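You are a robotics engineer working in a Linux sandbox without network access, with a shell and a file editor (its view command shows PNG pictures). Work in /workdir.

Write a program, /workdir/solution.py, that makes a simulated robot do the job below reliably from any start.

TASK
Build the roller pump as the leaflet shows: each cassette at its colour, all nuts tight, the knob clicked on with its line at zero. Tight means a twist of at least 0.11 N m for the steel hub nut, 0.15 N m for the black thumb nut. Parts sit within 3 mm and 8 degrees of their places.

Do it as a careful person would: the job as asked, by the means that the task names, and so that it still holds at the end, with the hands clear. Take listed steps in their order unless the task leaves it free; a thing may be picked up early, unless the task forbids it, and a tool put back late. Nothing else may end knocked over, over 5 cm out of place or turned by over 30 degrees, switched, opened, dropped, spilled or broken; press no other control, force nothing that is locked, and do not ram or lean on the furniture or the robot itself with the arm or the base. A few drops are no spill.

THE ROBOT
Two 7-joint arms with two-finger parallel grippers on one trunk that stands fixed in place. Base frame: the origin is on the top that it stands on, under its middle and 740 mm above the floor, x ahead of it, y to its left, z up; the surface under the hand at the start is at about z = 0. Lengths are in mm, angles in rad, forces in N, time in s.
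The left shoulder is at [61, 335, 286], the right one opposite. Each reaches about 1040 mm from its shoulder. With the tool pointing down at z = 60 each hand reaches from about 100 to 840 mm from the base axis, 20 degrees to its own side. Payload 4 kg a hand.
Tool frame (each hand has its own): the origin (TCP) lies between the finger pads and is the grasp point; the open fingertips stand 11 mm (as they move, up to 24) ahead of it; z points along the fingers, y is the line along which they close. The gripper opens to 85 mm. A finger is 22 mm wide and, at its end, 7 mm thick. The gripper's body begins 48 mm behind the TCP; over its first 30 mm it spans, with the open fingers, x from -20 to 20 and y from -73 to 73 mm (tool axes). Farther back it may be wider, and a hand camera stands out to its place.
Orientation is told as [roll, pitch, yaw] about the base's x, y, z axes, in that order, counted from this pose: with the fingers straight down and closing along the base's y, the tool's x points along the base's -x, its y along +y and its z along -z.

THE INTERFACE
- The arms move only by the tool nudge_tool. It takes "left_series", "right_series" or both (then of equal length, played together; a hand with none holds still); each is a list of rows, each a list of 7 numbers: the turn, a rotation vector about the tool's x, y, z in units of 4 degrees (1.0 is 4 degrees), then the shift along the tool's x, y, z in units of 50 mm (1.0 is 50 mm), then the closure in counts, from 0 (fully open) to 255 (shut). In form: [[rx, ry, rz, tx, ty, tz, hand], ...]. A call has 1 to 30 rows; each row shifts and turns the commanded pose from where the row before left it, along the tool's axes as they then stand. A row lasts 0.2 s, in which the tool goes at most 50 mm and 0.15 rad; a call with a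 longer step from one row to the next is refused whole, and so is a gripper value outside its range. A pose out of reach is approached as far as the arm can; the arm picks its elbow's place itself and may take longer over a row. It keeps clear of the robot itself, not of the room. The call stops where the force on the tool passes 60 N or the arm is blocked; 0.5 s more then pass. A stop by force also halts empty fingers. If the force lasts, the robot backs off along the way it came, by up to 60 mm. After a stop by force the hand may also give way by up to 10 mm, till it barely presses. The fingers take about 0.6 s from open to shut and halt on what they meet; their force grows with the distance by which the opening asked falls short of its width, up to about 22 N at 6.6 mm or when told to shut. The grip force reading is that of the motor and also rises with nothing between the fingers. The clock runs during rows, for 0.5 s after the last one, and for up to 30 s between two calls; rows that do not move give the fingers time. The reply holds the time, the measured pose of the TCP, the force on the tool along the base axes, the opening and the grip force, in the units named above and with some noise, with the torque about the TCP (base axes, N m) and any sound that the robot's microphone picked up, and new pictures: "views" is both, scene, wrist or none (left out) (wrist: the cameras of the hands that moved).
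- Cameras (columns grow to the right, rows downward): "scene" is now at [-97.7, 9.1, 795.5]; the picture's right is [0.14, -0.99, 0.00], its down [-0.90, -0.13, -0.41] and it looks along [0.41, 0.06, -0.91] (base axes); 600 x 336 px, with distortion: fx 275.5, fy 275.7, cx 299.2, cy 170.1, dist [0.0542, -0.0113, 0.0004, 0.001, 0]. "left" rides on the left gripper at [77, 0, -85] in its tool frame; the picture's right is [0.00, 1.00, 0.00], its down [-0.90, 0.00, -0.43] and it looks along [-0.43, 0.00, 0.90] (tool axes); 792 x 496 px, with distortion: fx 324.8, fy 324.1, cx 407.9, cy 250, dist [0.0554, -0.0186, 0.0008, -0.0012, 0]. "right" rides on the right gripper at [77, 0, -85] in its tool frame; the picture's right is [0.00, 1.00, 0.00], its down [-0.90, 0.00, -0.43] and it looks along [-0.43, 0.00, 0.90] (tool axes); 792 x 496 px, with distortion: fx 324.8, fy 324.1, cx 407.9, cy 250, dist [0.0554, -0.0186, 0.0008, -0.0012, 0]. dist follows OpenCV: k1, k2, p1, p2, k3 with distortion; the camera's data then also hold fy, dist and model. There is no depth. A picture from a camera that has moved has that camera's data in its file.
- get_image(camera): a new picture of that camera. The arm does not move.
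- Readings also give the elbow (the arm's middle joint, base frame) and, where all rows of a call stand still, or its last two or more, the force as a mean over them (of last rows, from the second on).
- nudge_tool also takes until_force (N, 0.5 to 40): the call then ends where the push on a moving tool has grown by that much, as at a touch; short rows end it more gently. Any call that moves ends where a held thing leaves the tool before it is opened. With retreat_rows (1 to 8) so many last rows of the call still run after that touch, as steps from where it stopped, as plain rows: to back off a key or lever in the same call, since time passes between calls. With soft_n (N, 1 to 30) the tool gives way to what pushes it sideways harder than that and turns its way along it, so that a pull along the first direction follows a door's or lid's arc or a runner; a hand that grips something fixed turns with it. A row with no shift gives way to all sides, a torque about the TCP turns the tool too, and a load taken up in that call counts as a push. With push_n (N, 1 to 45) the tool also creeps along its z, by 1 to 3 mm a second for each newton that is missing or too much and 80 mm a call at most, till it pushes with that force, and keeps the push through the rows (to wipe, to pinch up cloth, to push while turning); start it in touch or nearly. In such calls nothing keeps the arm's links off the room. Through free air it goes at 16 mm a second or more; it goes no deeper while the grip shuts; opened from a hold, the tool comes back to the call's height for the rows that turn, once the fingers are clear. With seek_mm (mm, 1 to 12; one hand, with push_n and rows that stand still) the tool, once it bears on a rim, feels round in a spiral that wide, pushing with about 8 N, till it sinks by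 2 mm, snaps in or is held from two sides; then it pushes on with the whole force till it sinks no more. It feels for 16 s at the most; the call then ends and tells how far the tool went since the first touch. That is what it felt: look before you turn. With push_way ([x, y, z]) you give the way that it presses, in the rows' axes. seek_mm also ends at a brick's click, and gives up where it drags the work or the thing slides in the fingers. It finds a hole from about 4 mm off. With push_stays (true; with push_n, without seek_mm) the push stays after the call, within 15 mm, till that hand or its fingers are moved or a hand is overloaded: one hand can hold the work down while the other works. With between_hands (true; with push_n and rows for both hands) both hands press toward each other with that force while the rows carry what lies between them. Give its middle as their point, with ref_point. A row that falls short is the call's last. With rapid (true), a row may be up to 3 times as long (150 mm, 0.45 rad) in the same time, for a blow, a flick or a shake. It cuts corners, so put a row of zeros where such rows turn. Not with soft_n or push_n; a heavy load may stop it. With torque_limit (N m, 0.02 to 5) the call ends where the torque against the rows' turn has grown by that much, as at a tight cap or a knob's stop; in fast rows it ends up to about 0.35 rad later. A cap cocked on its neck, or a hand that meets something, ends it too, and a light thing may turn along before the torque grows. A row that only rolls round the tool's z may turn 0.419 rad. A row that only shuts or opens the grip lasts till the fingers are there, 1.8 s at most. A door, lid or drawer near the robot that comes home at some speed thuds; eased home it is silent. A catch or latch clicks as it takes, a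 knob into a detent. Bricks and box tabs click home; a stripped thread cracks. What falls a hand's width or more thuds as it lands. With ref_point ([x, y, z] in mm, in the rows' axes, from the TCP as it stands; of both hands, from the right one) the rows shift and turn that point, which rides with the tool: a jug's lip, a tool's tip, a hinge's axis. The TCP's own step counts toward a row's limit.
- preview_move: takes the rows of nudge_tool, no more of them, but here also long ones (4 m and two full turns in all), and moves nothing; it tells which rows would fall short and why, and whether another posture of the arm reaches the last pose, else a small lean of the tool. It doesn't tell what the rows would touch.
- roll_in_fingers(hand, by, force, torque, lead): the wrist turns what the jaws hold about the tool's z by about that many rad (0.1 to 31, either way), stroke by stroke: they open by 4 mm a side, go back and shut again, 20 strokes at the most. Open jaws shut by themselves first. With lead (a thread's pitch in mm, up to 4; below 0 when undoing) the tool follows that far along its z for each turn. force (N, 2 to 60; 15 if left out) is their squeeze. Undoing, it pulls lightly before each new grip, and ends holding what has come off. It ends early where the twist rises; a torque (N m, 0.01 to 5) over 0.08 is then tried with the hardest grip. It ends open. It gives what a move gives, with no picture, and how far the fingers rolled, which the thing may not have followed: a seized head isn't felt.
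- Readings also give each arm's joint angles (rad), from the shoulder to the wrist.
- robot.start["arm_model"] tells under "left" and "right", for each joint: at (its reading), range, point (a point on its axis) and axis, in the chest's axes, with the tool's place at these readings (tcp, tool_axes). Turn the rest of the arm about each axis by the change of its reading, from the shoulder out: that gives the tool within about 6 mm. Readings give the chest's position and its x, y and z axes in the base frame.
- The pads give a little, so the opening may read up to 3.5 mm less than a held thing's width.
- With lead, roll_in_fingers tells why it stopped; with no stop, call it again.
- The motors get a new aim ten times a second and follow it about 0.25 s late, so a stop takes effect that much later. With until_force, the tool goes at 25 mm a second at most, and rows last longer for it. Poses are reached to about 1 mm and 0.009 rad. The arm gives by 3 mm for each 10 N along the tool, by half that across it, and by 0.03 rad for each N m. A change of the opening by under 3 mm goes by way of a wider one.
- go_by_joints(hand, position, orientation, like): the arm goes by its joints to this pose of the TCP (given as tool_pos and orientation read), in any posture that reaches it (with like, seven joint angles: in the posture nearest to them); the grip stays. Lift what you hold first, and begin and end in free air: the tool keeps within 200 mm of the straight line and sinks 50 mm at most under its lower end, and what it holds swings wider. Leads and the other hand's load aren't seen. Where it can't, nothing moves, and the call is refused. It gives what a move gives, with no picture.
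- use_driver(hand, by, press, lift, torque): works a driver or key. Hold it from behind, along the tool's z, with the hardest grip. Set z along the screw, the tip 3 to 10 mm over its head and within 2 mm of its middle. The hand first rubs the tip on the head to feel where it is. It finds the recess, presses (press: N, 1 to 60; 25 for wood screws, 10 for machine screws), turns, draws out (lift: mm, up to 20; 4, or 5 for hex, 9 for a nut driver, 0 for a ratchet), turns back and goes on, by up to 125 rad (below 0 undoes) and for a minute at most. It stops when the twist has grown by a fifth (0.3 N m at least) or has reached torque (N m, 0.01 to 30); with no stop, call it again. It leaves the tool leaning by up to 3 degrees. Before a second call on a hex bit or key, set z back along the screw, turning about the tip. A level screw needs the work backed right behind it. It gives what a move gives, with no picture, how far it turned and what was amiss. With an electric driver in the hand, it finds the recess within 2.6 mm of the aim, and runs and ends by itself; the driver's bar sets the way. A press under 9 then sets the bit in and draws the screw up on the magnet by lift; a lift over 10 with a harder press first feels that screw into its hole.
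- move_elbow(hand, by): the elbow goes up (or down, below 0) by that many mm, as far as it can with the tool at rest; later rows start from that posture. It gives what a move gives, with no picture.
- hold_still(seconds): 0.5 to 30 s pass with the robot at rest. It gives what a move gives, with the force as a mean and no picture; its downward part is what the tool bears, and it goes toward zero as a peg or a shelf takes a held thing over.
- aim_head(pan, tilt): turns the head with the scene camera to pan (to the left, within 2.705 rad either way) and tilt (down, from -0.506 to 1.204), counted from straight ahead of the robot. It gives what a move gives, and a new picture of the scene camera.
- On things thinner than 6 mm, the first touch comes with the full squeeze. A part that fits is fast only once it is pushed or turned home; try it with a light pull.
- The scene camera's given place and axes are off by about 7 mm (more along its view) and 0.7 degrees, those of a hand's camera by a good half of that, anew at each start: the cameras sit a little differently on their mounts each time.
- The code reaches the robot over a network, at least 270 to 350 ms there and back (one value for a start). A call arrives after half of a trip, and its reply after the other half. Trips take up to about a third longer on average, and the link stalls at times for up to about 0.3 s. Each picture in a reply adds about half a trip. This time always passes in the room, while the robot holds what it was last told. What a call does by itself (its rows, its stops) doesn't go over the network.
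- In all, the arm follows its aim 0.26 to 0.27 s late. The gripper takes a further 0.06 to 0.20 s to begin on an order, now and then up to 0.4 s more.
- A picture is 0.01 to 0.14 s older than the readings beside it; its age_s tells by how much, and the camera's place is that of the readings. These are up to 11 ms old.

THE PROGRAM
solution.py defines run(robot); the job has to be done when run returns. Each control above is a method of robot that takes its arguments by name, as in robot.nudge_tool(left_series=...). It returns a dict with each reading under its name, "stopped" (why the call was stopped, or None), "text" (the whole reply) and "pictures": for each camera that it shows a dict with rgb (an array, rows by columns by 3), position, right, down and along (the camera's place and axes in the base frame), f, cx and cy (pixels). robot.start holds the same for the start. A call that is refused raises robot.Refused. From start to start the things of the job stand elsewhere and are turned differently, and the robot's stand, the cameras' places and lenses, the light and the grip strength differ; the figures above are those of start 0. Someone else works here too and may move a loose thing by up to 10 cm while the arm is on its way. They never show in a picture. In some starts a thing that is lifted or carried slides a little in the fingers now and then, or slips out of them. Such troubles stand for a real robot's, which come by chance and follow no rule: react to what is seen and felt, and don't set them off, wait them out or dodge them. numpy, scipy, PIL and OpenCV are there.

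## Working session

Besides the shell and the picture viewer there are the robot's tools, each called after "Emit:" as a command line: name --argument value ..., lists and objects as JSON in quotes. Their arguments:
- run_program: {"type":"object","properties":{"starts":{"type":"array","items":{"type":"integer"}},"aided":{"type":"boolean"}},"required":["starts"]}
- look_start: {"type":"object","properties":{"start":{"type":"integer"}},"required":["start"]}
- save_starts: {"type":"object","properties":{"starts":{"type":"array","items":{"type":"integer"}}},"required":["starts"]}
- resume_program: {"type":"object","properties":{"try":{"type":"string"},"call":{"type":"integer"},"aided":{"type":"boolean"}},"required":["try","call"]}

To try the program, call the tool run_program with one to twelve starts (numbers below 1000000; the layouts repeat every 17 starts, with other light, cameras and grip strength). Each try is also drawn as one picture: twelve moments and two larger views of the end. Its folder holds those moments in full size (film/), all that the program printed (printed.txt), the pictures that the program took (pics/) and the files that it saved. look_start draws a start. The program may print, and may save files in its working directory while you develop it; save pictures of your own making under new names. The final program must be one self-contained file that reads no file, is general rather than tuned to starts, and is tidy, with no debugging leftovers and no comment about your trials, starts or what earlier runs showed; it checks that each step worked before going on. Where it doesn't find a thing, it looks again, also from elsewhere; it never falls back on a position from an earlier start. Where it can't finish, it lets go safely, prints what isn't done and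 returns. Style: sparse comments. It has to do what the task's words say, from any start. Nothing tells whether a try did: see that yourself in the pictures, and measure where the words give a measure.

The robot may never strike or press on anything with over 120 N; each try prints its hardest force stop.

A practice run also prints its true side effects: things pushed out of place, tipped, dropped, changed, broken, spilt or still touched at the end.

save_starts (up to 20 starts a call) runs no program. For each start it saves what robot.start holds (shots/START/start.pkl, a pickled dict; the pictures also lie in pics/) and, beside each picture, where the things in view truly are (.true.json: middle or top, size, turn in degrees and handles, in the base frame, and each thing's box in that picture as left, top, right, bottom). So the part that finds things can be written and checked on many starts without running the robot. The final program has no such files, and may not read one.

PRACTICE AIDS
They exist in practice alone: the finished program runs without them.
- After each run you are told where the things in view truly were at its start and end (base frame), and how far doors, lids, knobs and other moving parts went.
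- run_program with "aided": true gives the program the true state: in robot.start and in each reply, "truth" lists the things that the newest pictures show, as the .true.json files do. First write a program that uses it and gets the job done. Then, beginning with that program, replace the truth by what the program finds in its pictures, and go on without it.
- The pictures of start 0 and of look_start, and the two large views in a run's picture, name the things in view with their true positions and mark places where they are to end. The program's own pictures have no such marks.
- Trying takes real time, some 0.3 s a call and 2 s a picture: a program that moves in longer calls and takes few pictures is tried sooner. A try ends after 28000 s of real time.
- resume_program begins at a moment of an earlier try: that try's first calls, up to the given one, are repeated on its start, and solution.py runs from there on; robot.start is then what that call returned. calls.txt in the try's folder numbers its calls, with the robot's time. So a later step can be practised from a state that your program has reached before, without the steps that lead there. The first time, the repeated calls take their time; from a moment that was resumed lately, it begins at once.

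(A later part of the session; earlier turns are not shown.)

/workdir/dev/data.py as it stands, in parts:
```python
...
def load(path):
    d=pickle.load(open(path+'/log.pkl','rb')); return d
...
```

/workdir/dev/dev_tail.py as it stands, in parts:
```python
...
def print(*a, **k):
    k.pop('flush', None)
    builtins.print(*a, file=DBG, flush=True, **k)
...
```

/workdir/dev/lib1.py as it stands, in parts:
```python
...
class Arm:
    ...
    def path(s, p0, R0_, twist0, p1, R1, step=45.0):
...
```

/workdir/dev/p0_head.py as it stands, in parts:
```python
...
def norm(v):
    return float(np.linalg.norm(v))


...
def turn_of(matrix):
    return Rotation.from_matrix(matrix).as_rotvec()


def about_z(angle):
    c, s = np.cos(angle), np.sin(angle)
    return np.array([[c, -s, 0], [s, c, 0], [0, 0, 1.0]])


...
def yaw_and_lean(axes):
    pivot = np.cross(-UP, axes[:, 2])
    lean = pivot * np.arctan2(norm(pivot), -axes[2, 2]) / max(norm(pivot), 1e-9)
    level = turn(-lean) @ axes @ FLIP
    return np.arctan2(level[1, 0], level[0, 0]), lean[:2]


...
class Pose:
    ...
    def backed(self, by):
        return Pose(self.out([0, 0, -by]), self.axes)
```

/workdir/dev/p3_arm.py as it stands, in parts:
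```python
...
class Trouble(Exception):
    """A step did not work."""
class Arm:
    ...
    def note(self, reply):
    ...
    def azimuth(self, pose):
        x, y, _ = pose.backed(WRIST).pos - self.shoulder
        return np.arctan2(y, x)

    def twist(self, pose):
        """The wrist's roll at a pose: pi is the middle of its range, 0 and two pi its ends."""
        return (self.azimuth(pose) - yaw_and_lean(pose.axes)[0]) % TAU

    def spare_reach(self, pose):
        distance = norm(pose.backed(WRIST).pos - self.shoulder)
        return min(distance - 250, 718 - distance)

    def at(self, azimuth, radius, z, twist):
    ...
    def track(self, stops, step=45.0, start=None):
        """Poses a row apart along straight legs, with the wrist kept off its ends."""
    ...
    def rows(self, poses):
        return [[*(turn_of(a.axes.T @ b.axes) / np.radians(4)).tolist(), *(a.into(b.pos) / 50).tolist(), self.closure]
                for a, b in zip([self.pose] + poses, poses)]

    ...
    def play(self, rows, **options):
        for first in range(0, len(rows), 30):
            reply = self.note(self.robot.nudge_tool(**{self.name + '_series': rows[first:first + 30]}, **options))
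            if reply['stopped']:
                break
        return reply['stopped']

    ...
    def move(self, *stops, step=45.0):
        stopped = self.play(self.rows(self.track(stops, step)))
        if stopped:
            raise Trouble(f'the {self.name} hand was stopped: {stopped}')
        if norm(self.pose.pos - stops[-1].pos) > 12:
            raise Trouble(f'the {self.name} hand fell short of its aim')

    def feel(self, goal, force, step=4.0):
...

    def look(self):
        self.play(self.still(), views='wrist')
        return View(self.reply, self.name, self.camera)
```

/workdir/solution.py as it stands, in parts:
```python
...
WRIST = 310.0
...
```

```bash
cd /workdir/dev && cat p5*.py p6*.py
```

```text
# ---------------------------------------------------------------- planning

HOVER = 105.0
SPREAD = 13.0
RELEASE = 6.0
LEANS = np.radians([12, -12, 24, -24, 36, -36, 48, -48])


class Bench:
    """What is where, and which poses and ways are free."""

    def __init__(self, arms):
        self.arms = arms
        self.steps = leaflet_steps()
        self.seats = sum(self.steps, [])
        self.loose = []
        self.drive = self.leaflet = self.rest = None
        self.rotor_turn = 0.0

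    def other(self, arm):
        return self.arms[arm is self.arms[0]]

    def missing(self, kind):
        """How many parts of a kind are neither on the drive nor known on the table."""
        return sum(s.kind is kind and not s.filled for s in self.seats) - sum(p.kind is kind for p in self.loose)

    def take_stock(self, views):
        """Adds the missing parts that the views show; tells whether all are known now."""
        chart = Chart(views, self.screens(), *WORK_AREA)
        for kind in filter(self.missing, KINDS):
            for pose in search(chart, kind, 14):
                if all(np.linalg.norm(p.pose.out(p.kind.body)[:, :2] - pose.pos[:2], axis=1).min() > 6 for p in self.loose):
                    self.loose.append(Part(kind, pose))
                    if kind is GUARD and not self.rest:
                        self.rest = pose.raised(-GUARD.rest)
                if not self.missing(kind):
                    break
        return not any(map(self.missing, KINDS))

    def place_of(self, seat):
        turned = self.rotor_turn if seat.kind in (ROTOR, ROLLER, PLATE) else 0.0
        return self.drive * Pose.level(0, 0, 0, turned) * seat.pose

    def obstacles(self, arm, without=None):
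        """Points on everything that this arm must keep off, but for one part."""
        points = [TRUNK_BODY, arm.column, self.other(arm).column, self.other(arm).parked_links]
        fixed = [(self.drive, DRIVE_BODY), (self.leaflet, LEAFLET_BODY) if self.leaflet else (Pose([0, 0, 0]), UNSEEN_BODY)]
        if not (without and without.kind is GUARD):
            fixed.append((self.rest, REST_BODY))
        points += [pose.out(body) for pose, body in fixed if pose]
        points += [part.pose.out(part.kind.body) for part in self.loose if part is not without]
        points += [self.place_of(seat).out(seat.kind.body) for seat in self.seats if seat.filled]
        return np.vstack(points)

    def screens(self):
        """Boxes round the big things that can hide a part."""
        boxes = [(Pose([0, 0, 22]), [50, 50, 24]), (Pose([-10, 0, 105]), [92, 26, 20]),
                 (Pose([-35, 0, 370]), [40, 24, 330])]
        boxes += [(Pose([*arm.shoulder[:2], 170]) * Pose.level(0, 0, 0, yaw), [47, 28, 175])
                  for arm in self.arms for yaw in (0, TAU / 6, TAU / 3)]
        if self.drive:
            boxes.append((self.drive * Pose([-17, 0, -30]), [76, 81, 31]))
        if self.leaflet:
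            boxes += [(self.leaflet * Pose([80, 0, 131], turn([0, np.pi / 6, 0])), [6, 213, 158]),
                      (self.leaflet * Pose([98, 0, 10]), [100, 213, 14])]
        return boxes

    def mounted_screens(self):
        bounds = [(self.place_of(seat), seat.kind.body) for seat in self.seats if seat.filled and seat.kind is not GUARD]
        boxes = [(place, body[np.abs(body[:, 1]) <= 28]) for place, body in bounds]
        return [(place * Pose((body.min(0) + body.max(0)) / 2), np.ptp(body, axis=0) / 2) for place, body in boxes]

    def blind(self, arm, part, tool):
        """The share of the part's top that the camera cannot see from this pose."""
        eye = (tool * arm.camera.mount).pos
        return hidden(eye, part.pose.out(part.kind.top), self.screens()).mean()

    def room(self, arm, tool, width, spread, points):
        """How well the hand fits at a pose and on its way there; below 0 it does not."""
        twist = arm.twist(tool)
        margins = [min(arm.spare_reach(tool), arm.spare_reach(tool.backed(HOVER))) / 2,
                   (np.pi - 0.5 - abs(twist - np.pi)) * 25]
        points = points[np.linalg.norm(points[:, :2] - tool.pos[:2], axis=1) < 420]
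        for back, opening in ((0, width + spread), (0, width), (45, width + spread), (HOVER, width + spread)):
            if min(margins) < 0:
                break
            margins.append(clearance(tool.backed(back), opening, points) - 2)
        return min(*margins, 15) - 0.2 * abs(twist - np.pi) * (min(margins) > 1)

    def grasps(self, part, grips, leans):
        """Ways to take a part, as (room, arm, grip, the tool in the part's frame)."""
        ways = []
        for arm in self.arms:
            points = self.obstacles(arm, part)
            for grip in grips:
                for tool in (grip.tool(turned, lean) for turned in grip.turns for lean in leans):
                    goal = part.pose * tool
                    room = self.room(arm, goal, grip.width, SPREAD, points)
                    if room >= 0:
                        blind = sum(self.blind(arm, part, goal.backed(back)) for back in (20, HOVER))
                        ways.append((room - 4 * blind, arm, grip, tool))
        return sorted(ways, key=lambda way: -way[0])

    def best_turn(self, arm, seat, width, tool):
        """The room at a seat, and the part's turn there that gives the most."""
        points, place = self.obstacles(arm), self.place_of(seat)
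        turns = np.arange(0, TAU - 0.01, seat.kind.period or TAU / 24)
        if not seat.kind.period:
            turns = turns - yaw_and_lean(tool.axes)[0]
        rooms = [self.room(arm, place * Pose.level(0, 0, 0, t) * tool, width, RELEASE, points) for t in turns]
        return max(rooms), turns[np.argmax(rooms)]

    def plans(self, part, seat):
        """Upright grasps with which the part can also be put on its seat, the best first."""
        found, known = [], {}
        for room, arm, grip, tool in self.grasps(part, part.kind.grips[:1], [0.0]):
            key = arm.name, round(yaw_and_lean(tool.axes)[0] % part.kind.period, 2) if part.kind.period else 0
            if key not in known:
                known[key] = self.best_turn(arm, seat, grip.width, tool)[0]
            if known[key] >= 0:
                away = norm(part.pose.pos - arm.shoulder)
                found.append((min(room, 10) + min(known[key], 6) + 0.1 * room - away / 150, arm, grip, tool))
        return sorted(found, key=lambda way: -way[0])

    def free_spot(self, arm, part, width, tool):
        """The nearest pose where a part held so can be set down and taken again upright, or None."""
        points = self.obstacles(arm, part)
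        low = points[points[:, 2] < 200, :2]
        spots = [np.array([x, y + self.drive.pos[1]]) for x in range(150, 500, 25) for y in range(-450, 451, 25)]
        for spot in sorted(spots, key=lambda s: norm(s - part.pose.pos[:2])):
            if np.linalg.norm(low - spot, axis=1).min() < part.kind.radius + 45:
                continue
            if not 275 < min(norm(spot - a.shoulder[:2]) for a in self.arms) < 600:
                continue
            for turned in np.radians([0, 30, -30, 60, -60, 90, -90, 135, -135, 180]):
                pose = Pose.level(*spot, 0, part.pose.yaw + turned)
                if self.room(arm, pose * tool, width, SPREAD, points) > 7:
                    return pose
        return None

    def route(self, arm, goal):
        """Stops of a free way to goal."""
        points, start = self.obstacles(arm), arm.pose
        load = arm.load.kind.radius if arm.load else 0.0
        width = arm.width
        need = min(22, *(clearance(pose, width, points, load) - 3 for pose in (start, goal)))

        def lifted(pose, z):
            return pose.raised(max(0.0, z - pose.pos[2]))

        ways = [[goal]] + [[lifted(start, z), lifted(goal, z), goal] for z in (195, 260, 350)]
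        for z in (195, 350):
            for azimuth in range(-100, 101, 25):
                for radius in (230, 320, 420):
                    via = arm.at(azimuth, radius, z, np.degrees(arm.twist(start) + arm.twist(goal)) / 2)
                    ways.append([lifted(start, z), via, lifted(goal, z), goal])
        best = -np.inf, None
        for way in sorted(ways, key=lambda w: sum(norm(a.pos - b.pos) for a, b in zip([start] + w, w))):
            way = [b for a, b in zip([start] + way, way) if norm(a.pos - b.pos) > 1 or b is goal]
            least = np.inf
            for pose in arm.track(way, step=30):
                least = min(least, clearance(pose, width, points, load) - need, arm.spare_reach(pose) + 6)
                if least <= best[0]:
                    break
            if least >= 0:
                return way
            if least > best[0]:
                best = least, way
        if best[0] + need < 4:
            raise Trouble(f'no free way for the {arm.name} hand')
        return best[1]



# ---------------------------------------------------------------- the job

# Places to look from, for the left and the right hand: azimuth, radius and twist.
LOOKOUTS = ([(-10, 420, 30), (-60, 270, 180), (0, 290, 180)],
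            [(-10, 400, 30), (-45, 290, 180), (10, 290, 180), (60, 270, 180)])
MORE_LOOKOUTS = ([(-40, 330, 100), (-40, 330, 260), (-80, 230, 110), (35, 300, 180)],
                 [(40, 330, 260), (40, 330, 100), (80, 230, 250), (-30, 330, 260), (-80, 280, 180)])
TRIES = 8


class Job:
    def __init__(self, robot):
        self.robot = robot
        self.arms = [Arm(robot, 'left'), Arm(robot, 'right')]
        self.bench = Bench(self.arms)
        self.last_arm, self.last_view = self.arms[0], None

    def build(self):
        self.persist(self.survey)
        checkpoint(self, 'surveyed')  #D
        for step in self.bench.steps:
            while not all(seat.filled for seat in step):
                self.persist(lambda: self.mount(step))
                checkpoint(self, 'seat %d' % (sum(s.filled for s in self.bench.seats) - 1))  #D

    def persist(self, action):
        for left in reversed(range(TRIES)):
            try:
                return action()
            except (Trouble, self.robot.Refused) as trouble:
                print(f'Trouble: {trouble}')
                report(self)  #D
                self.recover()
                if not left:
                    raise

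    def recover(self):
        """Gets the hand that worked last clear of things, and sets down what it still holds."""
        arm = self.last_arm
        arm.play(arm.still(2))
        if arm.load and arm.width < 5:
            arm.load = None
        if not arm.load:
            arm.jaws(arm.width + RELEASE)
        rise = max(0.0, 150 - arm.pose.pos[2], 60 * (arm.pose.pos[2] < 190))
        if rise:
            arm.play(arm.rows(arm.track([arm.pose.raised(rise) if arm.load else arm.pose.backed(rise)], 20)))
        if arm.load:
            try:
                self.set_down(arm)
            except Trouble as trouble:
                print(f'Trouble: {trouble}')
                arm.load = None if arm.width < 5 else arm.load

    # Moving and looking

    def go(self, arm, goal):
        self.park(self.bench.other(arm))
        self.last_arm = arm
        arm.move(*self.bench.route(arm, goal), step=35 if arm.load else 45)
        arm.lift_elbow()

    def park(self, arm):
        if norm(arm.pose.pos - arm.parking.pos) > 15:
            self.last_arm = arm
            arm.aim_jaws(85)
            arm.move(*self.bench.route(arm, arm.parking))
            arm.lift_elbow()

    def can_reach(self, arm, goal):
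        self.park(self.bench.other(arm))
        try:
            return arm.can_follow([*self.bench.route(arm, goal.backed(HOVER)), goal])
        except Trouble:
            return False

    def lookouts(self, table):
        return [(arm, arm.at(azimuth, radius, 315, twist))
                for arm, rows in zip(self.arms, table) for azimuth, radius, twist in rows]

    def look_from(self, places):
        for arm, pose in places:
            try:
                arm.aim_jaws(85)
                self.go(arm, pose)
            except Trouble as trouble:
                print(f'Trouble: {trouble}')
                continue
            yield arm.look()

    def survey(self):
        bench = self.bench
        for arm in self.arms:
            if arm.pose.pos[2] < 315:
                arm.move(arm.pose.raised(325 - arm.pose.pos[2]))
        views = list(self.look_from(self.lookouts(LOOKOUTS)))
        for view in chain(views[-1:], self.look_from(self.lookouts(MORE_LOOKOUTS))):
            views += [view] * (view not in views)
            bench.leaflet, bench.drive = None, find_drive(views)
            bench.leaflet = bench.drive and find_leaflet(Chart(views, bench.screens(), *WORK_AREA))
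            if bench.leaflet:
                break
        else:
            raise Trouble('the drive or the leaflet is not in sight')
        for arm in self.arms[::-1]:
            views += self.calibrate(arm, [view for view in views if view.camera is arm.camera])
        rough, bench.leaflet = bench.leaflet, None
        bench.leaflet = find_leaflet(Chart(views, bench.screens(), *WORK_AREA)) or rough
        if not bench.take_stock(views):
            self.look_again(views, self.lookouts(MORE_LOOKOUTS))

    def calibrate(self, arm, far_views):
        """Finds the camera's error on its mount from the drive's marks, seen from three sides."""
        bench, views = self.bench, []
        middle = Pose(bench.drive.out([-2, 0, 0]), attitude(0))
        for twist in np.radians([250, 160, 70]):
            axes = attitude(arm.azimuth(middle) - twist)
            self.go(arm, Pose(middle.pos - axes @ [-40, 0, 92], axes))
            views.append(arm.look())

        def pose_in(x, view):
            return (view.tool * camera_mount(x[:6])).inverse() * bench.drive * Pose.level(x[6], x[7], 0, x[8])

        x, spread = np.zeros(9), [6] * 3 + [0.02] * 3 + [5, 5, 0.03]
        for some, reaches in ((views, [24, 16, 14, 8, 4, 2, 2]), (views + far_views, [5, 3, 2, 2])):
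            x, share = fit_outline(some, lambda eye: MARK_OUTLINE, pose_in, x, spread, reaches)
            dbg('calibrated', arm.name, x, share)  #D
            if share < 0.5:
                raise Trouble(f'the {arm.name} camera does not show the drive where it was')
        arm.camera.mount = camera_mount(x[:6])
        bench.drive = bench.drive * Pose.level(x[6], x[7], 0, x[8])
        return views

    def look_again(self, views, places):
        for view in self.look_from(places):
            views.append(view)
            if self.bench.take_stock(views):
                return

    def find_missing(self):
        """Looks for lost parts, first round the place where the hand lost them."""
        bench, arm = self.bench, self.last_arm
        views = [arm.look()]
        if bench.take_stock(views):
            return
        below = Pose([*arm.pose.pos[:2], 240], attitude(0))
        near = [Pose(below.pos, attitude(arm.azimuth(below) - twist)) for twist in np.radians([180, 270, 90])]
        near = [pose * Pose([20, 0, 0]) for pose in near]
        points = bench.obstacles(arm)
        places = [(arm, pose) for pose in near if arm.spare_reach(pose) > 0 and clearance(pose, 85, points) > 20]
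        for table in (LOOKOUTS, MORE_LOOKOUTS):
            places += sorted(self.lookouts(table), key=lambda place: place[0] is not arm)
        self.look_again(views, places)

    # Taking and setting down

    def sight(self, arm, part, close):
        """Corrects the pose of a part on the table by a new picture."""
        view, screens, kind = arm.look(), self.bench.screens(), part.kind
        if self.bench.blind(arm, part, view.tool) > 0.5:
            return
        if close:
            pose, share = fit_level([view], kind.outline, part.pose, screens)
            there = share > 0.5
            dbg('close', pose.pos - part.pose.pos, np.degrees(pose.yaw - part.pose.yaw), share)  #D
        else:
            pose, edges, colour = locate([view], kind, part.pose, screens, 6)
            there = edges > 0.85 * kind.sure and colour > 0.1
            dbg('sight', pose.pos - part.pose.pos, np.degrees(pose.yaw - part.pose.yaw), edges, colour)  #D
        if not there:
            self.bench.loose.remove(part)
            raise Trouble(f'the {kind.name} is not where it was')
        change, part.pose = part.pose.inverse() * pose, pose
        if norm(change.pos) > 5 or abs(change.yaw) > 0.2:
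            raise Trouble(f'the {kind.name} has been moved')

    def pick(self, arm, part, grip, tool):
        kind = part.kind
        arm.aim_jaws(grip.width + SPREAD)
        self.go(arm, (part.pose * tool).backed(HOVER))
        self.sight(arm, part, close=False)
        arm.move((part.pose * tool).backed((kind.height - grip.tips + 9) / -tool.axes[2, 2]))
        self.sight(arm, part, close=True)
        goal = part.pose * tool
        if arm.feel(goal, 6, step=5):
            raise Trouble(f'the fingers met something at the {kind.name}')
        arm.settle(goal, 0.8, 2)
        arm.jaws(0)
        view = arm.look()
        dbg('shut', arm.width, arm.pose.into(goal.pos), arm.force)  #D
        if abs(arm.width - grip.width) > 3.5:
            arm.jaws(grip.width + SPREAD)
            raise Trouble(f'the {kind.name} was not gripped')
        arm.load = Load(part, view)
        self.bench.loose.remove(part)
        arm.move(arm.pose.raised(12), arm.pose.raised(12).backed(HOVER - 12), step=25)

    def set_down(self, arm):
        load = arm.load
        part = Part(load.kind, arm.pose * load.pose)
        spot = self.bench.free_spot(arm, part, load.width, load.pose.inverse())
        if not spot:
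            raise Trouble(f'no free place for the {load.kind.name}')
        self.go(arm, (spot * load.pose.inverse()).raised(15).backed(60))
        arm.move((spot * load.pose.inverse()).raised(25))
        try:
            load.follow(arm.look())
        except Trouble as trouble:
            print(f'Trouble: {trouble}')
        goal = spot * load.pose.inverse()
        arm.move(goal.raised(10))
        arm.feel(goal.raised(-6), 3, step=2)
        dbg('set down', spot.pos, arm.pose.pos - goal.pos, arm.force)  #D
        part.pose = Pose.level(*(arm.pose * load.pose).pos[:2], 0, spot.yaw)
        arm.jaws(load.width + SPREAD)
        arm.load = None
        self.bench.loose.append(part)
        arm.move(arm.pose.backed(HOVER))

    def bring_out(self, part):
        """Takes a part with a leaning hand and sets it down where an upright one can take it."""
        def cost(way):
            room, arm, grip, tool = way
            return (6 * norm(yaw_and_lean(tool.axes)[1]) - room + 3 * (grip is not part.kind.grips[0])
                    + norm(part.pose.pos - arm.shoulder) / 150)

        for _, arm, grip, tool in sorted(self.bench.grasps(part, part.kind.grips, [0.0, *LEANS]), key=cost)[:25]:
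            if self.bench.free_spot(arm, part, grip.width, tool) and self.can_reach(arm, part.pose * tool):
                dbg('bring out', part.kind.name, part.pose.pos, arm.name, _, grip.width, np.degrees(yaw_and_lean((part.pose * tool).axes)[1]), np.degrees(arm.twist(part.pose * tool)))  #D
                self.pick(arm, part, grip, tool)
                self.set_down(arm)
                return True
        return False

    def fetch(self, step):
        """Takes a part for one of a step's open seats; gives the hand and the seat."""
        bench = self.bench
        seats = {seat.kind: seat for seat in step[::-1] if not seat.filled}
        if any(map(bench.missing, KINDS)):
            self.find_missing()
        for _ in range(3):
            parts = [part for part in bench.loose if part.kind in seats]
            if not parts:
                raise Trouble(f'no {next(iter(seats)).name} is in sight')
            options = [(plan, part) for part in parts for plan in bench.plans(part, seats[part.kind])[:3]]
            for (_, arm, grip, tool), part in sorted(options, key=lambda option: -option[0][0]):
                if self.can_reach(arm, part.pose * tool):
                    dbg('plan', part.kind.name, part.pose.pos, arm.name, _, np.degrees(arm.twist(part.pose * tool)))  #D
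                    self.pick(arm, part, grip, tool)
                    return arm, seats[part.kind]
            beside = [p for p in bench.loose if p not in parts and norm(p.pose.pos - parts[0].pose.pos) < 100]
            if not any(map(self.bring_out, parts + beside)):
                break
        raise Trouble(f'no hand can take the {parts[0].kind.name}')

    # Fitting

    def find_seats(self, view):
        """Corrects the poses of the drive and its rotor by a picture."""
        bench = self.bench
        pose, share = fit_level([view], lambda eye: MARK_OUTLINE, bench.drive, bench.mounted_screens(), 1.5)
        dbg('drive', (bench.drive.inverse() * pose).pos, np.degrees(pose.yaw), share)  #D
        if share > 0.3:
            bench.drive = pose
        rotor, rollers, plate = bench.steps[:3]
        if rotor[0].filled and not plate[0].filled:
            place = bench.place_of(rotor[0])
            turned, share = fit_outline([view], lambda eye: filled_rotor_outline(eye, [s.filled for s in rollers]),
                                        lambda x, v: v.eye.inverse() * place * Pose.level(x[0], x[1], 0, x[2]),
                                        np.zeros(3), [0.7, 0.7, 0.05], (4, 3, 2, 1.5))
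            dbg('rotor', turned[:2], np.degrees(bench.rotor_turn + turned[2]), share)  #D
            if share > 0.4:
                bench.rotor_turn += turned[2]

    def seat_goal(self, arm, seat):
        """The tool's pose with its load on the seat."""
        bench, tool = self.bench, arm.load.pose.inverse()
        room, turned = bench.best_turn(arm, seat, arm.load.width, tool)
        if room < -1.5:
            raise Trouble(f'the {seat.kind.name} cannot be fitted as it is held')
        return lambda: bench.place_of(seat) * Pose.level(0, 0, 0, turned) * arm.load.pose.inverse()

    def line_up(self, arm, seat, goal):
        """Brings the load to rest just over its post."""
        for _ in range(4):
            arm.move(goal().raised(seat.entry + 12))
            arm.move(goal().raised(seat.entry + 3))
            arm.settle(goal().raised(seat.entry + 3))
            if not arm.load.follow(arm.look()):
                return
            arm.move(arm.pose.raised(10))
        raise Trouble(f'the {seat.kind.name} keeps sliding in the fingers')

    def push_home(self, arm, seat, goal):
        """Lowers the load over its post; tells whether it came down on its seat."""
        def over():
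            return arm.pose.pos[2] - goal.pos[2]

        if not arm.feel(goal.raised(3), 6, step=3):
            arm.feel(goal.raised(-4), 4, step=1)
        dbg('felt', arm.pose.pos - goal.pos, arm.force)  #D
        for options in ({}, {'seek_mm': 3}, {'seek_mm': 3}):
            if over() < 1.5:
                break
            arm.play(arm.still(2 if options else 8), push_n=9, **options)
            dbg('pushed', options, arm.pose.pos - goal.pos, arm.force)  #D
        return over() < 1.5

    def screw_on(self, arm, seat, goal):
        """Starts a nut on its thread and turns it until the twist rises."""
        arm.feel(goal.raised(seat.entry - 5), 4, step=1.5)
        dbg('felt', arm.pose.pos - goal.pos, arm.force)  #D
        post, start = self.bench.place_of(seat), arm.pose
        arm.play(arm.rows([post * Pose.level(0, 0, 0, -0.14 * k) * post.inverse() * start for k in range(1, 13)]), push_n=4)
        dbg('started', arm.pose.pos - goal.pos, arm.force)  #D
        height = (arm.pose * arm.load.pose).pos[2]
        self.release(arm)
        arm.settle(Pose([*post.pos[:2], height], about_z(yaw_and_lean(arm.pose.axes)[0])) * seat.kind.grips[0].tool(0), 0.6, 3)
        nominal = (post * seat.kind.grips[0].tool(0)).pos[2]
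        for _ in range(ROLLS):
            arm.note(self.robot.roll_in_fingers(hand=arm.name, by=TURNS, force=15, torque=seat.torque, lead=1.0))
            arm.aim_jaws(arm.width)
            dbg('rolled', arm.pose.pos - post.pos, arm.pose.pos[2] - nominal, arm.force, arm.width)  #D
            if arm.reply['stopped']:
                break
        return QUICK or 'torque asked for' in (arm.reply['stopped'] or '')

    def click_on(self, arm, seat):
        """Presses on the knob with shut fingers unless it has been heard to catch."""
        def caught():
            return arm.heard.rfind('snap') > arm.heard.rfind('pop')

        top = self.bench.place_of(seat).pos + (KNOB.height + tip_reach(0)) * UP
        for force in (8, 14, 20):
            if caught():
                break
            arm.jaws(0)
            arm.move(Pose(top + 8 * UP, attitude(yaw_and_lean(arm.pose.axes)[0])))
            arm.feel(arm.pose.raised(-20), force, step=1)
            dbg('pressed', arm.pose.pos - top, arm.force, arm.heard)  #D
            arm.move(arm.pose.raised(50))
        return caught()

    def release(self, arm):
        arm.jaws(arm.load.width + RELEASE + 2 * (arm.load.kind is not ROLLER))
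        arm.load = None

    def mount(self, step):
        bench = self.bench
        arm, seat = self.fetch(step)
        kind, arm.heard = seat.kind, ''
        self.go(arm, self.seat_goal(arm, seat)().raised(max(seat.entry, POST_TOP - seat.pose.pos[2]) + 28))
        for _ in range(3):
            view = arm.look()
            arm.load.follow(view)
            self.find_seats(view)
            goal = self.seat_goal(arm, seat)
            self.line_up(arm, seat, goal)
            if (self.screw_on if seat.torque else self.push_home)(arm, seat, goal()) or not arm.load:
                break
            arm.move(goal().raised(seat.entry + 25), step=15)
        else:
            raise Trouble(f'the {kind.name} does not go on')
        if arm.load:
            arm.look()  #D
            self.release(arm)
        arm.move(arm.pose.raised(90))
        if kind is KNOB:
            dbg('knob', self.click_on(arm, seat), arm.heard)  #D
        place = bench.place_of(seat)
        view = arm.look()
        pose, edges, _ = locate([view], kind, place, [], 3)
        dbg('seated', (place.inverse() * pose).pos, np.degrees((place.inverse() * pose).yaw), edges)  #D
        seat.filled = True
```

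```bash
cd /workdir/dev && cat dev_truth.py dev_tail.py x3.py x4.py mock.py data.py t_lie.py fk.py
```

```text
KIND_OF = {'pump rotor': ROTOR, 'pump roller': ROLLER, 'rotor plate': PLATE, 'blue hose cassette': BLUE,
           'orange hose cassette': ORANGE, 'pump guard': GUARD, 'steel hub nut': HUB_NUT,
           'black thumb nut': THUMB_NUT, 'speed knob': KNOB}


def truth_pose(t):
    n = t['name']
    P = Pose.level(*t['centre'][:2], t['foot_top_z'][0], np.radians(t['yaw']))
    if 'cassette' in n: return P * Pose([17, 0, 0])
    if n == 'speed knob': return P * Pose.level(0, 0, 0, np.pi / 2)
    if n == 'leaflet': return P * Pose.level(0, 0, 0, np.pi / 2) * Pose([-98, 0, 0])
    if n == 'pump drive': return P * Pose.level(0, 0, 0, np.pi / 2) * Pose([17.02, 0.05, DECK])
    return P


def fill_from_truth(bench, things):
    bench.loose = []
    for t in things:
        n = t['name']
        if n in KIND_OF: bench.loose.append(Part(KIND_OF[n], truth_pose(t)))
        elif n == 'leaflet': bench.leaflet = truth_pose(t)
        elif n == 'pump drive': bench.drive = truth_pose(t)
        elif n == 'guard rest': bench.rest = truth_pose(t)


import pickle, time, traceback
np.set_printoptions(precision=2, suppress=True, linewidth=200)
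LOG, STATE = [], dict(calls=0, t=0.0, tag='')
BY_NAME = {k.name: k for k in KINDS}
QUICK, ROLLS, TURNS = False, 5, 12.5


import builtins
DBG = open('dbg.txt', 'w')
def print(*a, **k):
    k.pop('flush', None)
    builtins.print(*a, file=DBG, flush=True, **k)
def say(*a):
    builtins.print(*a); print(*a)


def dbg(*a):
    STATE['tag'] = str(a[0])
    print('[%d %.0f]' % (STATE['calls'], STATE['t']), *(('%.2f' % x) if isinstance(x, (float, np.floating)) else x for x in a), flush=True)


class Recorder:
    def __init__(self, robot):
        self._r, self.start, self.Refused = robot, robot.start, robot.Refused

    def __getattr__(self, name):
        def call(**kw):
            STATE['calls'] += 1
            r = getattr(self._r, name)(**kw)
            STATE['t'] = r.get('t', STATE['t'])
            odd = [l for l in r['text'].split('\n') if l and not l.startswith(('t:', 'left_', 'right_', 'chest', 'head', 'left joints', 'right joints', 'every row')) and 'picture' not in l[:30]]
            if odd: print('   <%d %s>' % (STATE['calls'], name), ' | '.join(odd)[:600], flush=True)
            keep = {k: v for k, v in r.items() if k != 'text'}
            if r.get('pictures'):
                keep['pictures'] = {h: {**p, 'rgb': cv2.imencode('.jpg', p['rgb'], [1, 97, cv2.IMWRITE_JPEG_SAMPLING_FACTOR, cv2.IMWRITE_JPEG_SAMPLING_FACTOR_444])[1]} for h, p in r['pictures'].items()}
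            LOG.append((STATE['calls'], name, kw, keep))
            return r
        return call


def pk(p): return None if p is None else (p.pos, p.axes)
def up(p): return None if p is None else Pose(*p)


def snapshot(job):
    b = job.bench
    return dict(calls=STATE['calls'], cams=[(pk(a.camera.mount), a.camera.biases, a.closure) for a in job.arms], drive=pk(b.drive),
                leaflet=pk(b.leaflet), rest=pk(b.rest), turn=b.rotor_turn, filled=[s.filled for s in b.seats],
                loose=[(p.kind.name, pk(p.pose)) for p in b.loose])


def restore(job, s):
    b = job.bench
    STATE['calls'] = s['calls']
    for a, (e, bi, c) in zip(job.arms, s['cams']):
        a.camera.mount, a.camera.biases, a.closure = up(e) if len(e) == 2 else camera_mount(e), bi, c
        a.camera.bias = turn(np.mean(bi, 0))
    b.drive, b.leaflet, b.rest, b.rotor_turn = up(s['drive']), up(s['leaflet']), up(s['rest']), s['turn']
    for seat, f in zip(b.seats, s['filled']): seat.filled = f
    b.loose = [Part(BY_NAME[n], up(p)) for n, p in s['loose']]


SNAPS = []


def checkpoint(job, name):
    SNAPS.append((name, snapshot(job)))
    dbg('CHECKPOINT', name)


def report(job):
    arm = job.last_arm
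    dbg('  at', arm.name, arm.pose.pos, np.degrees(yaw_and_lean(arm.pose.axes)[1]), arm.width, arm.force)


def run(robot):
    robot = Recorder(robot)
    try:
        experiment(robot)
    except Exception:
        say(traceback.format_exc()[-400:])
        print(traceback.format_exc())
    print('cpu', time.process_time())
    pickle.dump((LOG, SNAPS), open('log.pkl', 'wb'))


def resume(robot, run, name):
    import glob
    snaps = dict(pickle.load(open(glob.glob('/workdir/runs/%s*/log.pkl' % run)[0], 'rb'))[1])
    job = Job.__new__(Job)
    if 'arm_model' not in robot.start:
        robot.start = {**robot.start, 'arm_model': pickle.load(open('/workdir/shots/0/start.pkl', 'rb'))['arm_model']}
    job.__init__(robot)
    restore(job, snaps[name])
    return job



def experiment(robot):
    global QUICK, ROLLS, TURNS
    QUICK, ROLLS, TURNS = True, 1, 4.0
    job = Job(robot)
    job.build()
    job.park(job.last_arm)


def experiment(robot):
    job = Job(robot)
    job.persist(job.survey)
    bench = job.bench
    rng = np.random.default_rng(int(robot.start['right_tool_pos'][0] * 10))
    checkpoint(job, 'surveyed')
    odd = []
    order = [PLATE, HUB_NUT, KNOB, THUMB_NUT, ROTOR, BLUE, ORANGE, GUARD, ROLLER]
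    done = 0
    for kind in order + order[:7] + order[:4]:
        if STATE['t'] > 520: break
        try:
            parts = [p for p in bench.loose if p.kind is kind and p not in odd]
            ways = [(w, p) for p in parts for w in bench.grasps(p, kind.grips[:1], [0.0])[:1]]
            if not ways: continue
            (_, arm, grip, tool), part = ways[rng.integers(len(ways))]
            job.pick(arm, part, grip, tool)
            over = Pose(bench.drive.pos + 105 * UP, arm.pose.axes @ about_z(rng.uniform(-0.5, 0.5)))
            start = arm.pose.pos
            way = bench.route(arm, over)
            poses = arm.track(way, 35)
            k = int(rng.integers(0, max(1, min(6, len(poses) - 3))))
            rows = arm.rows(poses[:k + 4])
            for row in rows[k:]: row[6] = max(0, (85 - grip.width - 12) * 3)
            arm.play(rows)
            arm.load = None
            arm.aim_jaws(85)
            at = poses[min(k + 1, len(poses) - 1)].pos
            arm.move(arm.pose.raised(max(1, 260 - arm.pose.pos[2])))
            t = None
            for twist in (180, 90, 270):
                p = Pose([*at[:2], 260], attitude(0))
                p = Pose(p.pos, attitude(arm.azimuth(p) - np.radians(twist))) * Pose([20, 0, 0])
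                if twist != 180 or arm.spare_reach(p) > 0: job.go(arm, p)
                arm.look()
                c = [x for x in arm.reply['truth'] if KIND_OF.get(x['name']) is kind and
                     all(norm(np.subtract(x['centre'][:2], q.pose.pos[:2])) > 5 for q in bench.loose if q.kind is kind)]
                if c:
                    t = c[0]
                    break
            dbg('DROP', kind.name, 'from', start, 'at', at, t)
            if t is None: continue
            part.pose = truth_pose(t)
            bench.loose.append(part)
            if t['tilt'] > 3 or abs(t['foot_top_z'][0]) > 1.5 or kind is GUARD:
                odd.append(part)
                part.pose = Pose.level(*t['centre'][:2], max(0, t['foot_top_z'][0]) + 10, 0)
                for twist, z in ((120, 130), (240, 70)):
                    p = Pose([*t['centre'][:2], z + t['centre'][2]], attitude(0))
                    p = Pose(p.pos, attitude(arm.azimuth(p) - np.radians(twist)))
                    if bench.room(arm, p, 60, 10, bench.obstacles(arm)) > 0:
                        job.go(arm, p)
                        arm.look()
                        dbg('odd view')
                arm.move(arm.pose.raised(max(1, 200 - arm.pose.pos[2])))
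        except Trouble as e:
            dbg('trouble', e)
            job.recover()
    dbg('FINAL VIEWS')
    list(job.look_from(job.lookouts(LOOKOUTS)))
"""Kinematic dry run of solution.py with blind fits."""
import sys,pickle,numpy as np,time
from data import *
G={}; exec(open('/workdir/solution.py').read(),G); globals().update({k:v for k,v in G.items() if k in('Pose','turn','FLIP','Rotation','tool_pose','norm','CAM_AXES','wrap','yaw_and_lean')})
from t_plan import layout
i=int(sys.argv[1]); T,S=layout(i); S=dict(S); S['truth']=T
class Robot:
    class Refused(Exception): pass
    start=S
    def __init__(s):
        s.P={h:tool_pose(S,h) for h in('left','right')}; s.w={h:85. for h in s.P}; s.t=0; s.q={h:S[h+'_joint angles'][6] for h in s.P}
    def az(s,h):
        p=s.P[h].backed(310).pos-[60,330*(1 if h=='left' else -1),0]; return np.arctan2(p[1],p[0])
    def reply(s,pics=()):
        r=dict(stopped=None,text='',t=s.t,truth=T,pictures={})
        for h,P in s.P.items():
            r.update({h+'_tool_pos':P.pos.tolist(),h+'_orientation':Rotation.from_matrix(P.axes@FLIP).as_euler('xyz').tolist(),h+'_width':s.w[h],h+'_force':[0,0,0],h+'_wrist_torque':[0,0,0],h+'_joint angles':[0]*6+[s.q[h]],h+'_elbow':[60,330*(1 if h=='left' else -1),700]})
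        for h in pics:
            A=s.P[h].axes@CAM_AXES; r['pictures'][h]={**S['pictures'][h],'right':A[:,0],'down':A[:,1],'along':A[:,2]}
        return r
    def nudge_tool(s,views=None,**kw):
        hs=[]
        for h in s.P:
            rows=kw.get(h+'_series')
            if not rows: continue
            hs.append(h); assert len(rows)<=30
            for r in rows:
                v=np.radians(4)*np.array(r[:3]); d=50*np.array(r[3:6]); assert norm(d)<=50 and (norm(v)<=.15 or not any(r[:2]+r[3:6])),r
                t0=s.az(h)-yaw_and_lean(s.P[h].axes)[0]
                s.P[h]=s.P[h]*Pose(d,turn(v)); s.t+=.2; s.w[h]=85-r[6]/3 if r[6]<255 else Robot.hold
                s.q[h]+=(1 if h=='left' else -1)*wrap(s.az(h)-yaw_and_lean(s.P[h].axes)[0]-t0)
                if abs(s.q[h])>3.3: print('TWIST',h,s.q[h])
        s.t+=.85
        return s.reply(hs if views else ())
    def preview_move(s,**kw): return dict(text='every row is in reach')
    def roll_in_fingers(s,hand,**kw): s.w[hand]=32; return {**s.reply(),'stopped':'tight'}
    def move_elbow(s,**kw): return s.reply()
    hold=0
G['fit_outline']=lambda V,o,p,start,sp,re:(np.array(start,float),1.0)
G['locate']=lambda V,k,g,sc,r:(g,1.0,1.0)
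tb=G['Bench']([G['Arm'](Robot,'left'),G['Arm'](Robot,'right')]); G['fill_from_truth'](tb,T)
G['find_drive']=lambda V:tb.drive
G['find_leaflet']=lambda c:tb.leaflet
G['search']=lambda c,k,n:[p.pose for p in tb.loose if p.kind is k]
class C:
    def __init__(s,*a): pass
G['Chart']=C
pick=G['Job'].pick
def p2(self,arm,part,grip,tool): Robot.hold=grip.width; return pick(self,arm,part,grip,tool)
G['Job'].pick=p2
import os; os.chdir('/tmp'); t0=time.time(); G['LOG']=type('L',(list,),{'append':lambda s,x:None})(); G['pickle']=type('P',(),{'dump':staticmethod(lambda *a:None)}); G['run'](Robot()); print('cpu',time.time()-t0)
import pickle, glob, sys
def src(*names):
    return ''.join(open('/workdir/dev/'+n).read() for n in names)
def load(path):
    d=pickle.load(open(path+'/log.pkl','rb')); return d
def mont(ims,cols,scale,out='/tmp/a.png'):
    import cv2, numpy as np
    ims=[cv2.resize(np.ascontiguousarray(i),None,fx=scale,fy=scale,interpolation=cv2.INTER_AREA if scale<1 else cv2.INTER_CUBIC) for i in ims]
    while len(ims)%cols: ims.append(np.zeros_like(ims[0]))
    cv2.imwrite(out,np.clip(np.vstack([np.hstack(ims[i:i+cols]) for i in range(0,len(ims),cols)]),0,255).astype(np.uint8)[:,:,::-1])

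def dataset(n,G,calibrated=True):
    """views [(tag,hand,View)], truth, drive pose, start"""
    import pickle
    D=load('/workdir/runs/007_start%d'%n); C=pickle.load(open('/workdir/dev/calcache.pkl','rb'))[n]
    cams={h:G['Camera']() for h in ('left','right')}
    if calibrated:
        for h in cams: cams[h].mount=G['camera_mount'](C[h][0])
    return [(t,h,G['View'](r,h,cams[h])) for t,h,r in D[0]],D[1],G['Pose'].level(*C['left'][1],C['left'][2]),D[2]
STARTS=[1,2,4,6,7,8,9,10,12,13,14,16]
def draw(v,pts,col=(255,0,0),im=None,s=1):
    import cv2,numpy as np
    im=np.ascontiguousarray(v.rgb.astype(np.uint8)) if im is None else im
    for u in v.project(pts): cv2.circle(im,(int(round((u[0]+.5)*s-.5)),int(round((u[1]+.5)*s-.5))),1 if s==1 else 1,col,-1)
    return im

def log(run):
    import cv2
    L,S=pickle.load(open(glob.glob('/workdir/runs/%s*/log.pkl'%run)[0],'rb'))
    for n,name,kw,r in L:
        for h,p in (r.get('pictures') or {}).items():
            p['rgb']=cv2.imdecode(p['rgb'],1)
    return L,S
def pics(L): return {n:(h,r) for n,name,kw,r in L for h in (r.get('pictures') or {})}

def case_views(c,G):
    import cv2, numpy as np
    out=[]
    for h,r in c['views']:
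        e,bi,_=c['snap']['cams'][h=='right']
        cam=G['Camera'](); cam.mount=G['Pose'](*e); cam.biases=list(bi)*8; cam.bias=G['turn'](np.mean(bi,0))
        r={**r,'pictures':{h:{**r['pictures'][h],'rgb':cv2.imdecode(r['pictures'][h]['rgb'],1)}}}
        out.append(G['View'](r,h,cam))
    return out
def crop(v,pt,half_mm,size=192,im=None):
    import cv2, numpy as np
    pt=np.array(pt,float); u=v.project(pt[None])[0]; s=size/(2*half_mm*v.lens[0,0]/v.eye.into(pt)[2])
    M=np.array([[s,0,size/2-s*u[0]],[0,s,size/2-s*u[1]]])
    return cv2.warpAffine(v.rgb if im is None else im,M,(size,size),flags=cv2.INTER_CUBIC),M
from data import *
exec(src('p0_head.py','p1_vision.py','p2_parts.py','p3_arm.py','p4_search.py','dev_truth.py'))
np.set_printoptions(precision=1,suppress=True,linewidth=200)
def dbg(*a): pass
import time
def bores(r,*zs): return [circle(0,0,z,r,gap=0.6) for z in zs]
PINS=PIN_RADIUS*np.array(QUARTERS)
SOL={'roller':turned_solid([(0,0,7.4,0,18)],*bores(3.2,0,18)),
 'knob':turned_solid([(0,0,12.9,0,17.5)],*bores(3.5,0)),
 'hub nut':turned_solid([(0,0,7,0,5),(0,0,12.1,5,14)],*bores(3.3,0,14)),
 'plate':turned_solid([(0,0,28,0,4),(0,0,11,4,14)],*bores(4.3,0,14),*(circle(x,y,z,2.9,gap=0.7) for x,y in PINS for z in (0,4))),
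 'rotor':turned_solid([(0,0,28,0,8),(0,0,7.5,8,27.5),*((x,y,2.42,8,31) for x,y in PINS)],*bores(4.3,27.5),rectangle(0,0,0,4.3,4.3,gap=0.7)),
 'blue cassette':cassette_solid,'orange cassette':cassette_solid,'guard':guard_outline}
SOL['thumb nut']=SOL['hub nut']
BODY={k.name:k.body for k in KINDS}
BODY['hub nut']=BODY['thumb nut']=np.vstack([column(0,0,7,0,5,2),column(0,0,12.3,5,14,2)])
LIES={'roller':[(0,0),(90,0)],'knob':[(0,0),(90,0),(180,0)],'hub nut':[(0,0),(42,0),(90,0),(180,0)],'plate':[(0,0),(180,0)],'rotor':[(0,0),(101,0),(115,45),(180,0)],
 'blue cassette':[(0,0),(90,0),(180,0)],'guard':[(0,0)]}
LIES['thumb nut']=LIES['hub nut'];LIES['orange cassette']=LIES['blue cassette']
BY={k.name:k for k in KINDS}
def lie(name,tilt,spin):
    R=turn([0,np.radians(tilt),0])@about_z(np.radians(spin)); b=BODY[name]@R.T
    mid=R@(BODY[name].min(0)+BODY[name].max(0))/2
    inner=Pose([-mid[0],-mid[1],-b[:,2].min()],R)
    def outline(eye):
        e=SOL[name](inner.into(eye))
        return np.hstack([inner.out(e[:,:3]),e[:,3:6]@R.T,e[:,6:9]@R.T,e[:,9:]])
    period=TAU if tilt%180 or 'cass' in name else BY[name].period*(name!='knob')
    if name=='roller' and tilt: period=np.pi
    return outline,period,inner
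def ident(views,name,spot,reach):
    out=[]
    pixel=min(norm(v.eye.pos-spot) for v in views)/325
    for tilt,spin in LIES[name]:
        outline,period,inner=lie(name,tilt,spin)
        step=min(np.radians(15),2.5*pixel/BY[name].radius)
        poses=[Pose.level(*spot,t) for t in np.arange(0,period or 0.01,step)]
        pose=match(views,outline,poses,(),level_grid((0,0),(reach,reach),1.3*pixel).reshape(-1,3))[1]
        pose=fit_level(views,outline,pose,(),spread=3,reaches=(3,2,1.5))[0]
        m=match(views,outline,[pose])[0]
        cnt=sum(len(outline(pose.into(v.eye.pos))) for v in views)/len(views)
        out.append((tilt,m,cnt,pose,outline))
    return out
if __name__=='__main__':
  cases=pickle.load(open('cases.pkl','rb'))
  ims=[]
  for i,c in enumerate(cases):
    if len(c['views'])<3 or c['kind']=='guard': continue
    vs=case_views(c,globals())[1:]; t=c['truth']; t0=time.time()
    spot=np.array([t['centre'][0]+3,t['centre'][1]-2,DECK*(t['centre'][2]>55)])
    out=ident(vs,c['kind'],spot,7)
    b=max(out,key=lambda o:(o[1]-0.15)*o[2]); b2=max(out,key=lambda o:o[1])
    print(i,c['kind'],t['tilt'],'|',' '.join('%d:%.2f/%d'%o[:3] for o in out),'OK' if abs(b[0]-t['tilt'])<10 else 'WRONG','ok' if abs(b2[0]-t['tilt'])<10 else 'wrong',b[3].pos[:2]-t['centre'][:2],'%.1fs'%(time.time()-t0))
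    v=vs[-1]; im,M=crop(v,t['centre'],BY[c['kind']].radius*1.3+6); im=np.ascontiguousarray(im.clip(0,255).astype(np.uint8))
    for u in v.project(b[3].out(b[4](b[3].into(v.eye.pos))[::2,:3])): im[tuple(np.clip(np.round(M@[*u,1]),0,191).astype(int)[::-1])]=(255,255,0)
    cv2.putText(im,str(i),(2,14),0,0.5,(255,255,0),1); ims.append((t['tilt']%180>0,im))
  mont([im for k,im in ims if k][:16]+[im for k,im in ims if not k][::4][:8],8,1)
import pickle,numpy as np
from scipy.spatial.transform import Rotation as Ro
ST=pickle.load(open('/workdir/shots/0/start.pkl','rb')); AM=ST['arm_model']; CH=np.array(ST['chest position'])
def fk(h,q):
    m=AM[h]; P=np.array(m['point']+[m['tcp']],float); A=np.array(m['axis'],float); A/=np.linalg.norm(A,axis=1,keepdims=True); T=np.array(m['tool_axes'],float).T
    for i in range(7):
        R=Ro.from_rotvec(A[i]*(q[i]-m['at'][i])).as_matrix()
        P[i+1:]=(P[i+1:]-P[i])@R.T+P[i]; A[i+1:]=A[i+1:]@R.T; T=R@T
    return P+CH,A,T
def jac(P,A): return np.vstack([np.cross(A,P[7]-P[:7]).T/1000,A.T])
def ik(h,q,pos,T,like=None,it=60):
    q=np.array(q,float)
    for _ in range(it):
        P,A,R=fk(h,q); J=jac(P,A); e=np.r_[(pos-P[7])/1000,Ro.from_matrix(T@R.T).as_rotvec()]
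        Ji=J.T@np.linalg.inv(J@J.T+1e-5*np.eye(6)); d=Ji@e
        if like is not None: d+=0.5*(np.eye(7)-Ji@J)@(like-q)
        q+=d/max(1,np.abs(d).max()/0.3)
        if np.abs(d).max()<1e-4: break
    return q
```

```bash
cd /workdir/dev && python - <<'E'
import re
s=open('p3_arm.py').read()
s=s.replace('''    def spare_reach(self, pose):
        distance = norm(pose.backed(WRIST).pos - self.shoulder)
        return min(distance - 250, 718 - distance)
''','''    def bends(self, pose):
        """How far the upper arm leans outward at a pose with the elbow up, and how far the wrist is bent."""
        reach = pose.backed(WRIST).pos - self.shoulder
        distance = min(max(norm(reach), 150), 730)
        lean = (np.arctan2(norm(reach[:2]), reach[2])
                - np.arccos((UPPER_ARM ** 2 + distance ** 2 - FOREARM ** 2) / (2 * UPPER_ARM * distance)))
        forearm = reach - UPPER_ARM * about_z(self.azimuth(pose)) @ [np.sin(lean), 0, np.cos(lean)]
        return lean, np.arccos(np.clip(forearm @ pose.axes[:, 2] / norm(forearm), -1, 1))

    def spare_reach(self, pose):
        distance = norm(pose.backed(WRIST).pos - self.shoulder)
        return min(distance - 250, 718 - distance, 200 * (1.95 - self.bends(pose)[1]))
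''')
s=s.replace('''        stopped = self.play(self.rows(self.track(stops, step)))
        if stopped:
            raise Trouble(f'the {self.name} hand was stopped: {stopped}')
        if norm(self.pose.pos - stops[-1].pos) > 12:
            raise Trouble(f'the {self.name} hand fell short of its aim')
''','''        stopped = self.play(self.rows(self.track(stops, step)))
        if stopped:
            raise Trouble(f'the {self.name} hand was stopped: {stopped}')
        if norm(self.pose.pos - stops[-1].pos) > 12 or norm(turn_of(self.pose.axes.T @ stops[-1].axes)) > 0.15:
            raise Trouble(f'the {self.name} hand fell short of its aim')
''')
s=s.replace('''    def look(self):
''','''    def unwind(self):
        """At the parking pose: brings back a shoulder that has turned right round."""
        if abs(self.joints[0]) > 2.0:
            lean, bend = self.bends(self.parking)
            like = [0, lean, 0, np.pi - lean - bend, 0, bend, self.side * (self.twist(self.parking) - np.pi)]
            self.note(self.robot.go_by_joints(hand=self.name, position=self.parking.pos.tolist(), like=like,
                                              orientation=[0, 0, yaw_and_lean(self.parking.axes)[0]]))

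    def look(self):
''')
open('p3_arm.py','w').write(s.rstrip('\n')+'\n')
E
cat x5.py; cat > /tmp/t.py <<'E'
import sys; sys.path.insert(0,'/workdir/dev')
from data import *
import numpy as np
cases=pickle.load(open('/workdir/dev/cases.pkl','rb'))
for i,c in enumerate(cases):
    t=c['truth']
    if c['kind']=='guard' or t['centre'][2]>45:
        r=c['snap']['rest']; d=c['snap']['drive']
        print(i,c['kind'],t['tilt'],t['centre'],t['yaw'],t['foot_top_z'],len(c['views']),'rest',np.round((np.array(t['centre'])-r[0])@r[1]),round(np.degrees(np.arctan2(r[1][1,0],r[1][0,0]))),'drive',np.round((np.array(t['centre'])-d[0])@d[1]))
E
python /tmp/t.py
```

```text
def like_of(arm, pose):
    w = pose.backed(WRIST).pos - arm.shoulder
    d = norm(w)
    q2 = np.arctan2(norm(w[:2]), w[2]) - np.arccos((421 ** 2 + d * d - 314.5 ** 2) / (2 * 421 * d))
    q4 = np.pi - np.arccos((421 ** 2 + 314.5 ** 2 - d * d) / (2 * 421 * 314.5))
    return [-arm.azimuth(pose), q2, 0, q4, 0, np.pi - q2 - q4, arm.side * (arm.twist(pose) - np.pi)]


def hop(arm, pose):
    t = STATE['t']
    like = [float(a) for a in like_of(arm, pose)]
    try:
        arm.note(arm.robot.go_by_joints(hand=arm.name, position=pose.pos.tolist(), orientation=Rotation.from_matrix(pose.axes @ FLIP).as_euler('xyz').tolist(), like=like))
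    except arm.robot.Refused as e:
        say('refused', e)
    say('hop %.1f s' % (STATE['t'] - t), np.array(like), np.array(arm.joints), arm.pose.pos - pose.pos)


def experiment(robot):
    job = Job(robot)
    L, R = job.arms
    for arm in (L, R):
        hop(arm, arm.pose)
    hop(L, L.parking)
    for arm, pose in job.lookouts(LOOKOUTS)[3:]:
        hop(arm, pose)
    print(R.reply['text'])
    t = STATE['t']
    R.move(R.at(0, 290, 315, 180), R.at(-45, 290, 315, 180))
    say('nudged %.1f' % (STATE['t'] - t), np.array(R.joints))
    hop(R, R.pose)
    R.move(R.at(20, 330, 200, 180))
    say('nudged', np.array(R.joints))
    hop(R, R.pose)
    t = STATE['t']
    R.note(robot.move_elbow(hand='right', by=100))
    say('elbow %.1f' % (STATE['t'] - t), np.array(R.joints))
7 guard 14 [327.0, -152.0, 13.0] -68.0 [0.0, 27.0] 3 rest [-30.  12.  13.] -72 drive [ -13. -152.  -47.]
21 plate 0 [261.0, 21.0, 67.0] 39.0 [60.0, 74.0] 3 rest [-258.   -8.   67.] -83 drive [-29.  71.   7.]
41 guard 22 [347.0, -250.0, 12.0] -58.0 [0.0, 25.0] 3 rest [-28.  23.  12.] -70 drive [   7. -150.  -48.]
43 plate 0 [288.0, -39.0, 67.0] 71.0 [60.0, 74.0] 3 rest [-247.   41.   67.] -70 drive [-52.  61.   7.]
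51 guard 16 [253.0, -223.0, 10.0] -85.0 [0.0, 20.0] 3 rest [-19. -47.  10.] -88 drive [  13. -223.  -50.]
75 guard 0 [381.0, -367.0, 16.0] -101.0 [13.0, 19.0] 3 rest [-0.  1. 16.] 86 drive [  41. -167.  -44.]
81 plate 0 [220.0, -128.0, 67.0] 122.0 [60.0, 74.0] 3 rest [195. 152.  67.] 81 drive [-70.  22.   7.]
86 guard 0 [341.0, -345.0, 16.0] -99.0 [13.0, 19.0] 3 rest [-2. -1. 16.] 81 drive [  51. -195.  -44.]
95 guard 0 [325.0, -318.0, 16.0] -74.0 [13.0, 19.0] 3 rest [-1. 11. 16.] -71 drive [  35. -168.  -44.]
100 plate 0 [250.0, -71.0, 67.0] -128.0 [60.0, 74.0] 3 rest [-259.   21.   67.] -71 drive [-40.  79.   7.]
101 knob 0 [317.0, -83.0, 69.0] -140.0 [60.0, 78.0] 3 rest [-226.   81.   69.] -71 drive [27. 67.  9.]
102 hub nut 90 [275.0, 71.0, 73.0] 104.0 [56.0, 89.0] 3 rest [-276. -145.   73.] -93 drive [-65.  71.  13.]
107 guard 0 [406.0, -206.0, 16.0] -93.0 [13.0, 19.0] 3 rest [-6.  0. 16.] -93 drive [  66. -206.  -44.]
114 hub nut 0 [257.0, 25.0, 67.0] 154.0 [60.0, 74.0] 3 rest [-269.  -34.   67.] -85 drive [-33.  75.   7.]
118 guard 0 [311.0, -241.0, 16.0] -84.0 [13.0, 19.0] 3 rest [ 1. -1. 16.] -85 drive [  21. -191.  -44.]
127 guard 20 [354.0, -369.0, 11.0] -107.0 [0.0, 23.0] 3 rest [-33. -21.  11.] -93 drive [  14. -169.  -49.]
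```

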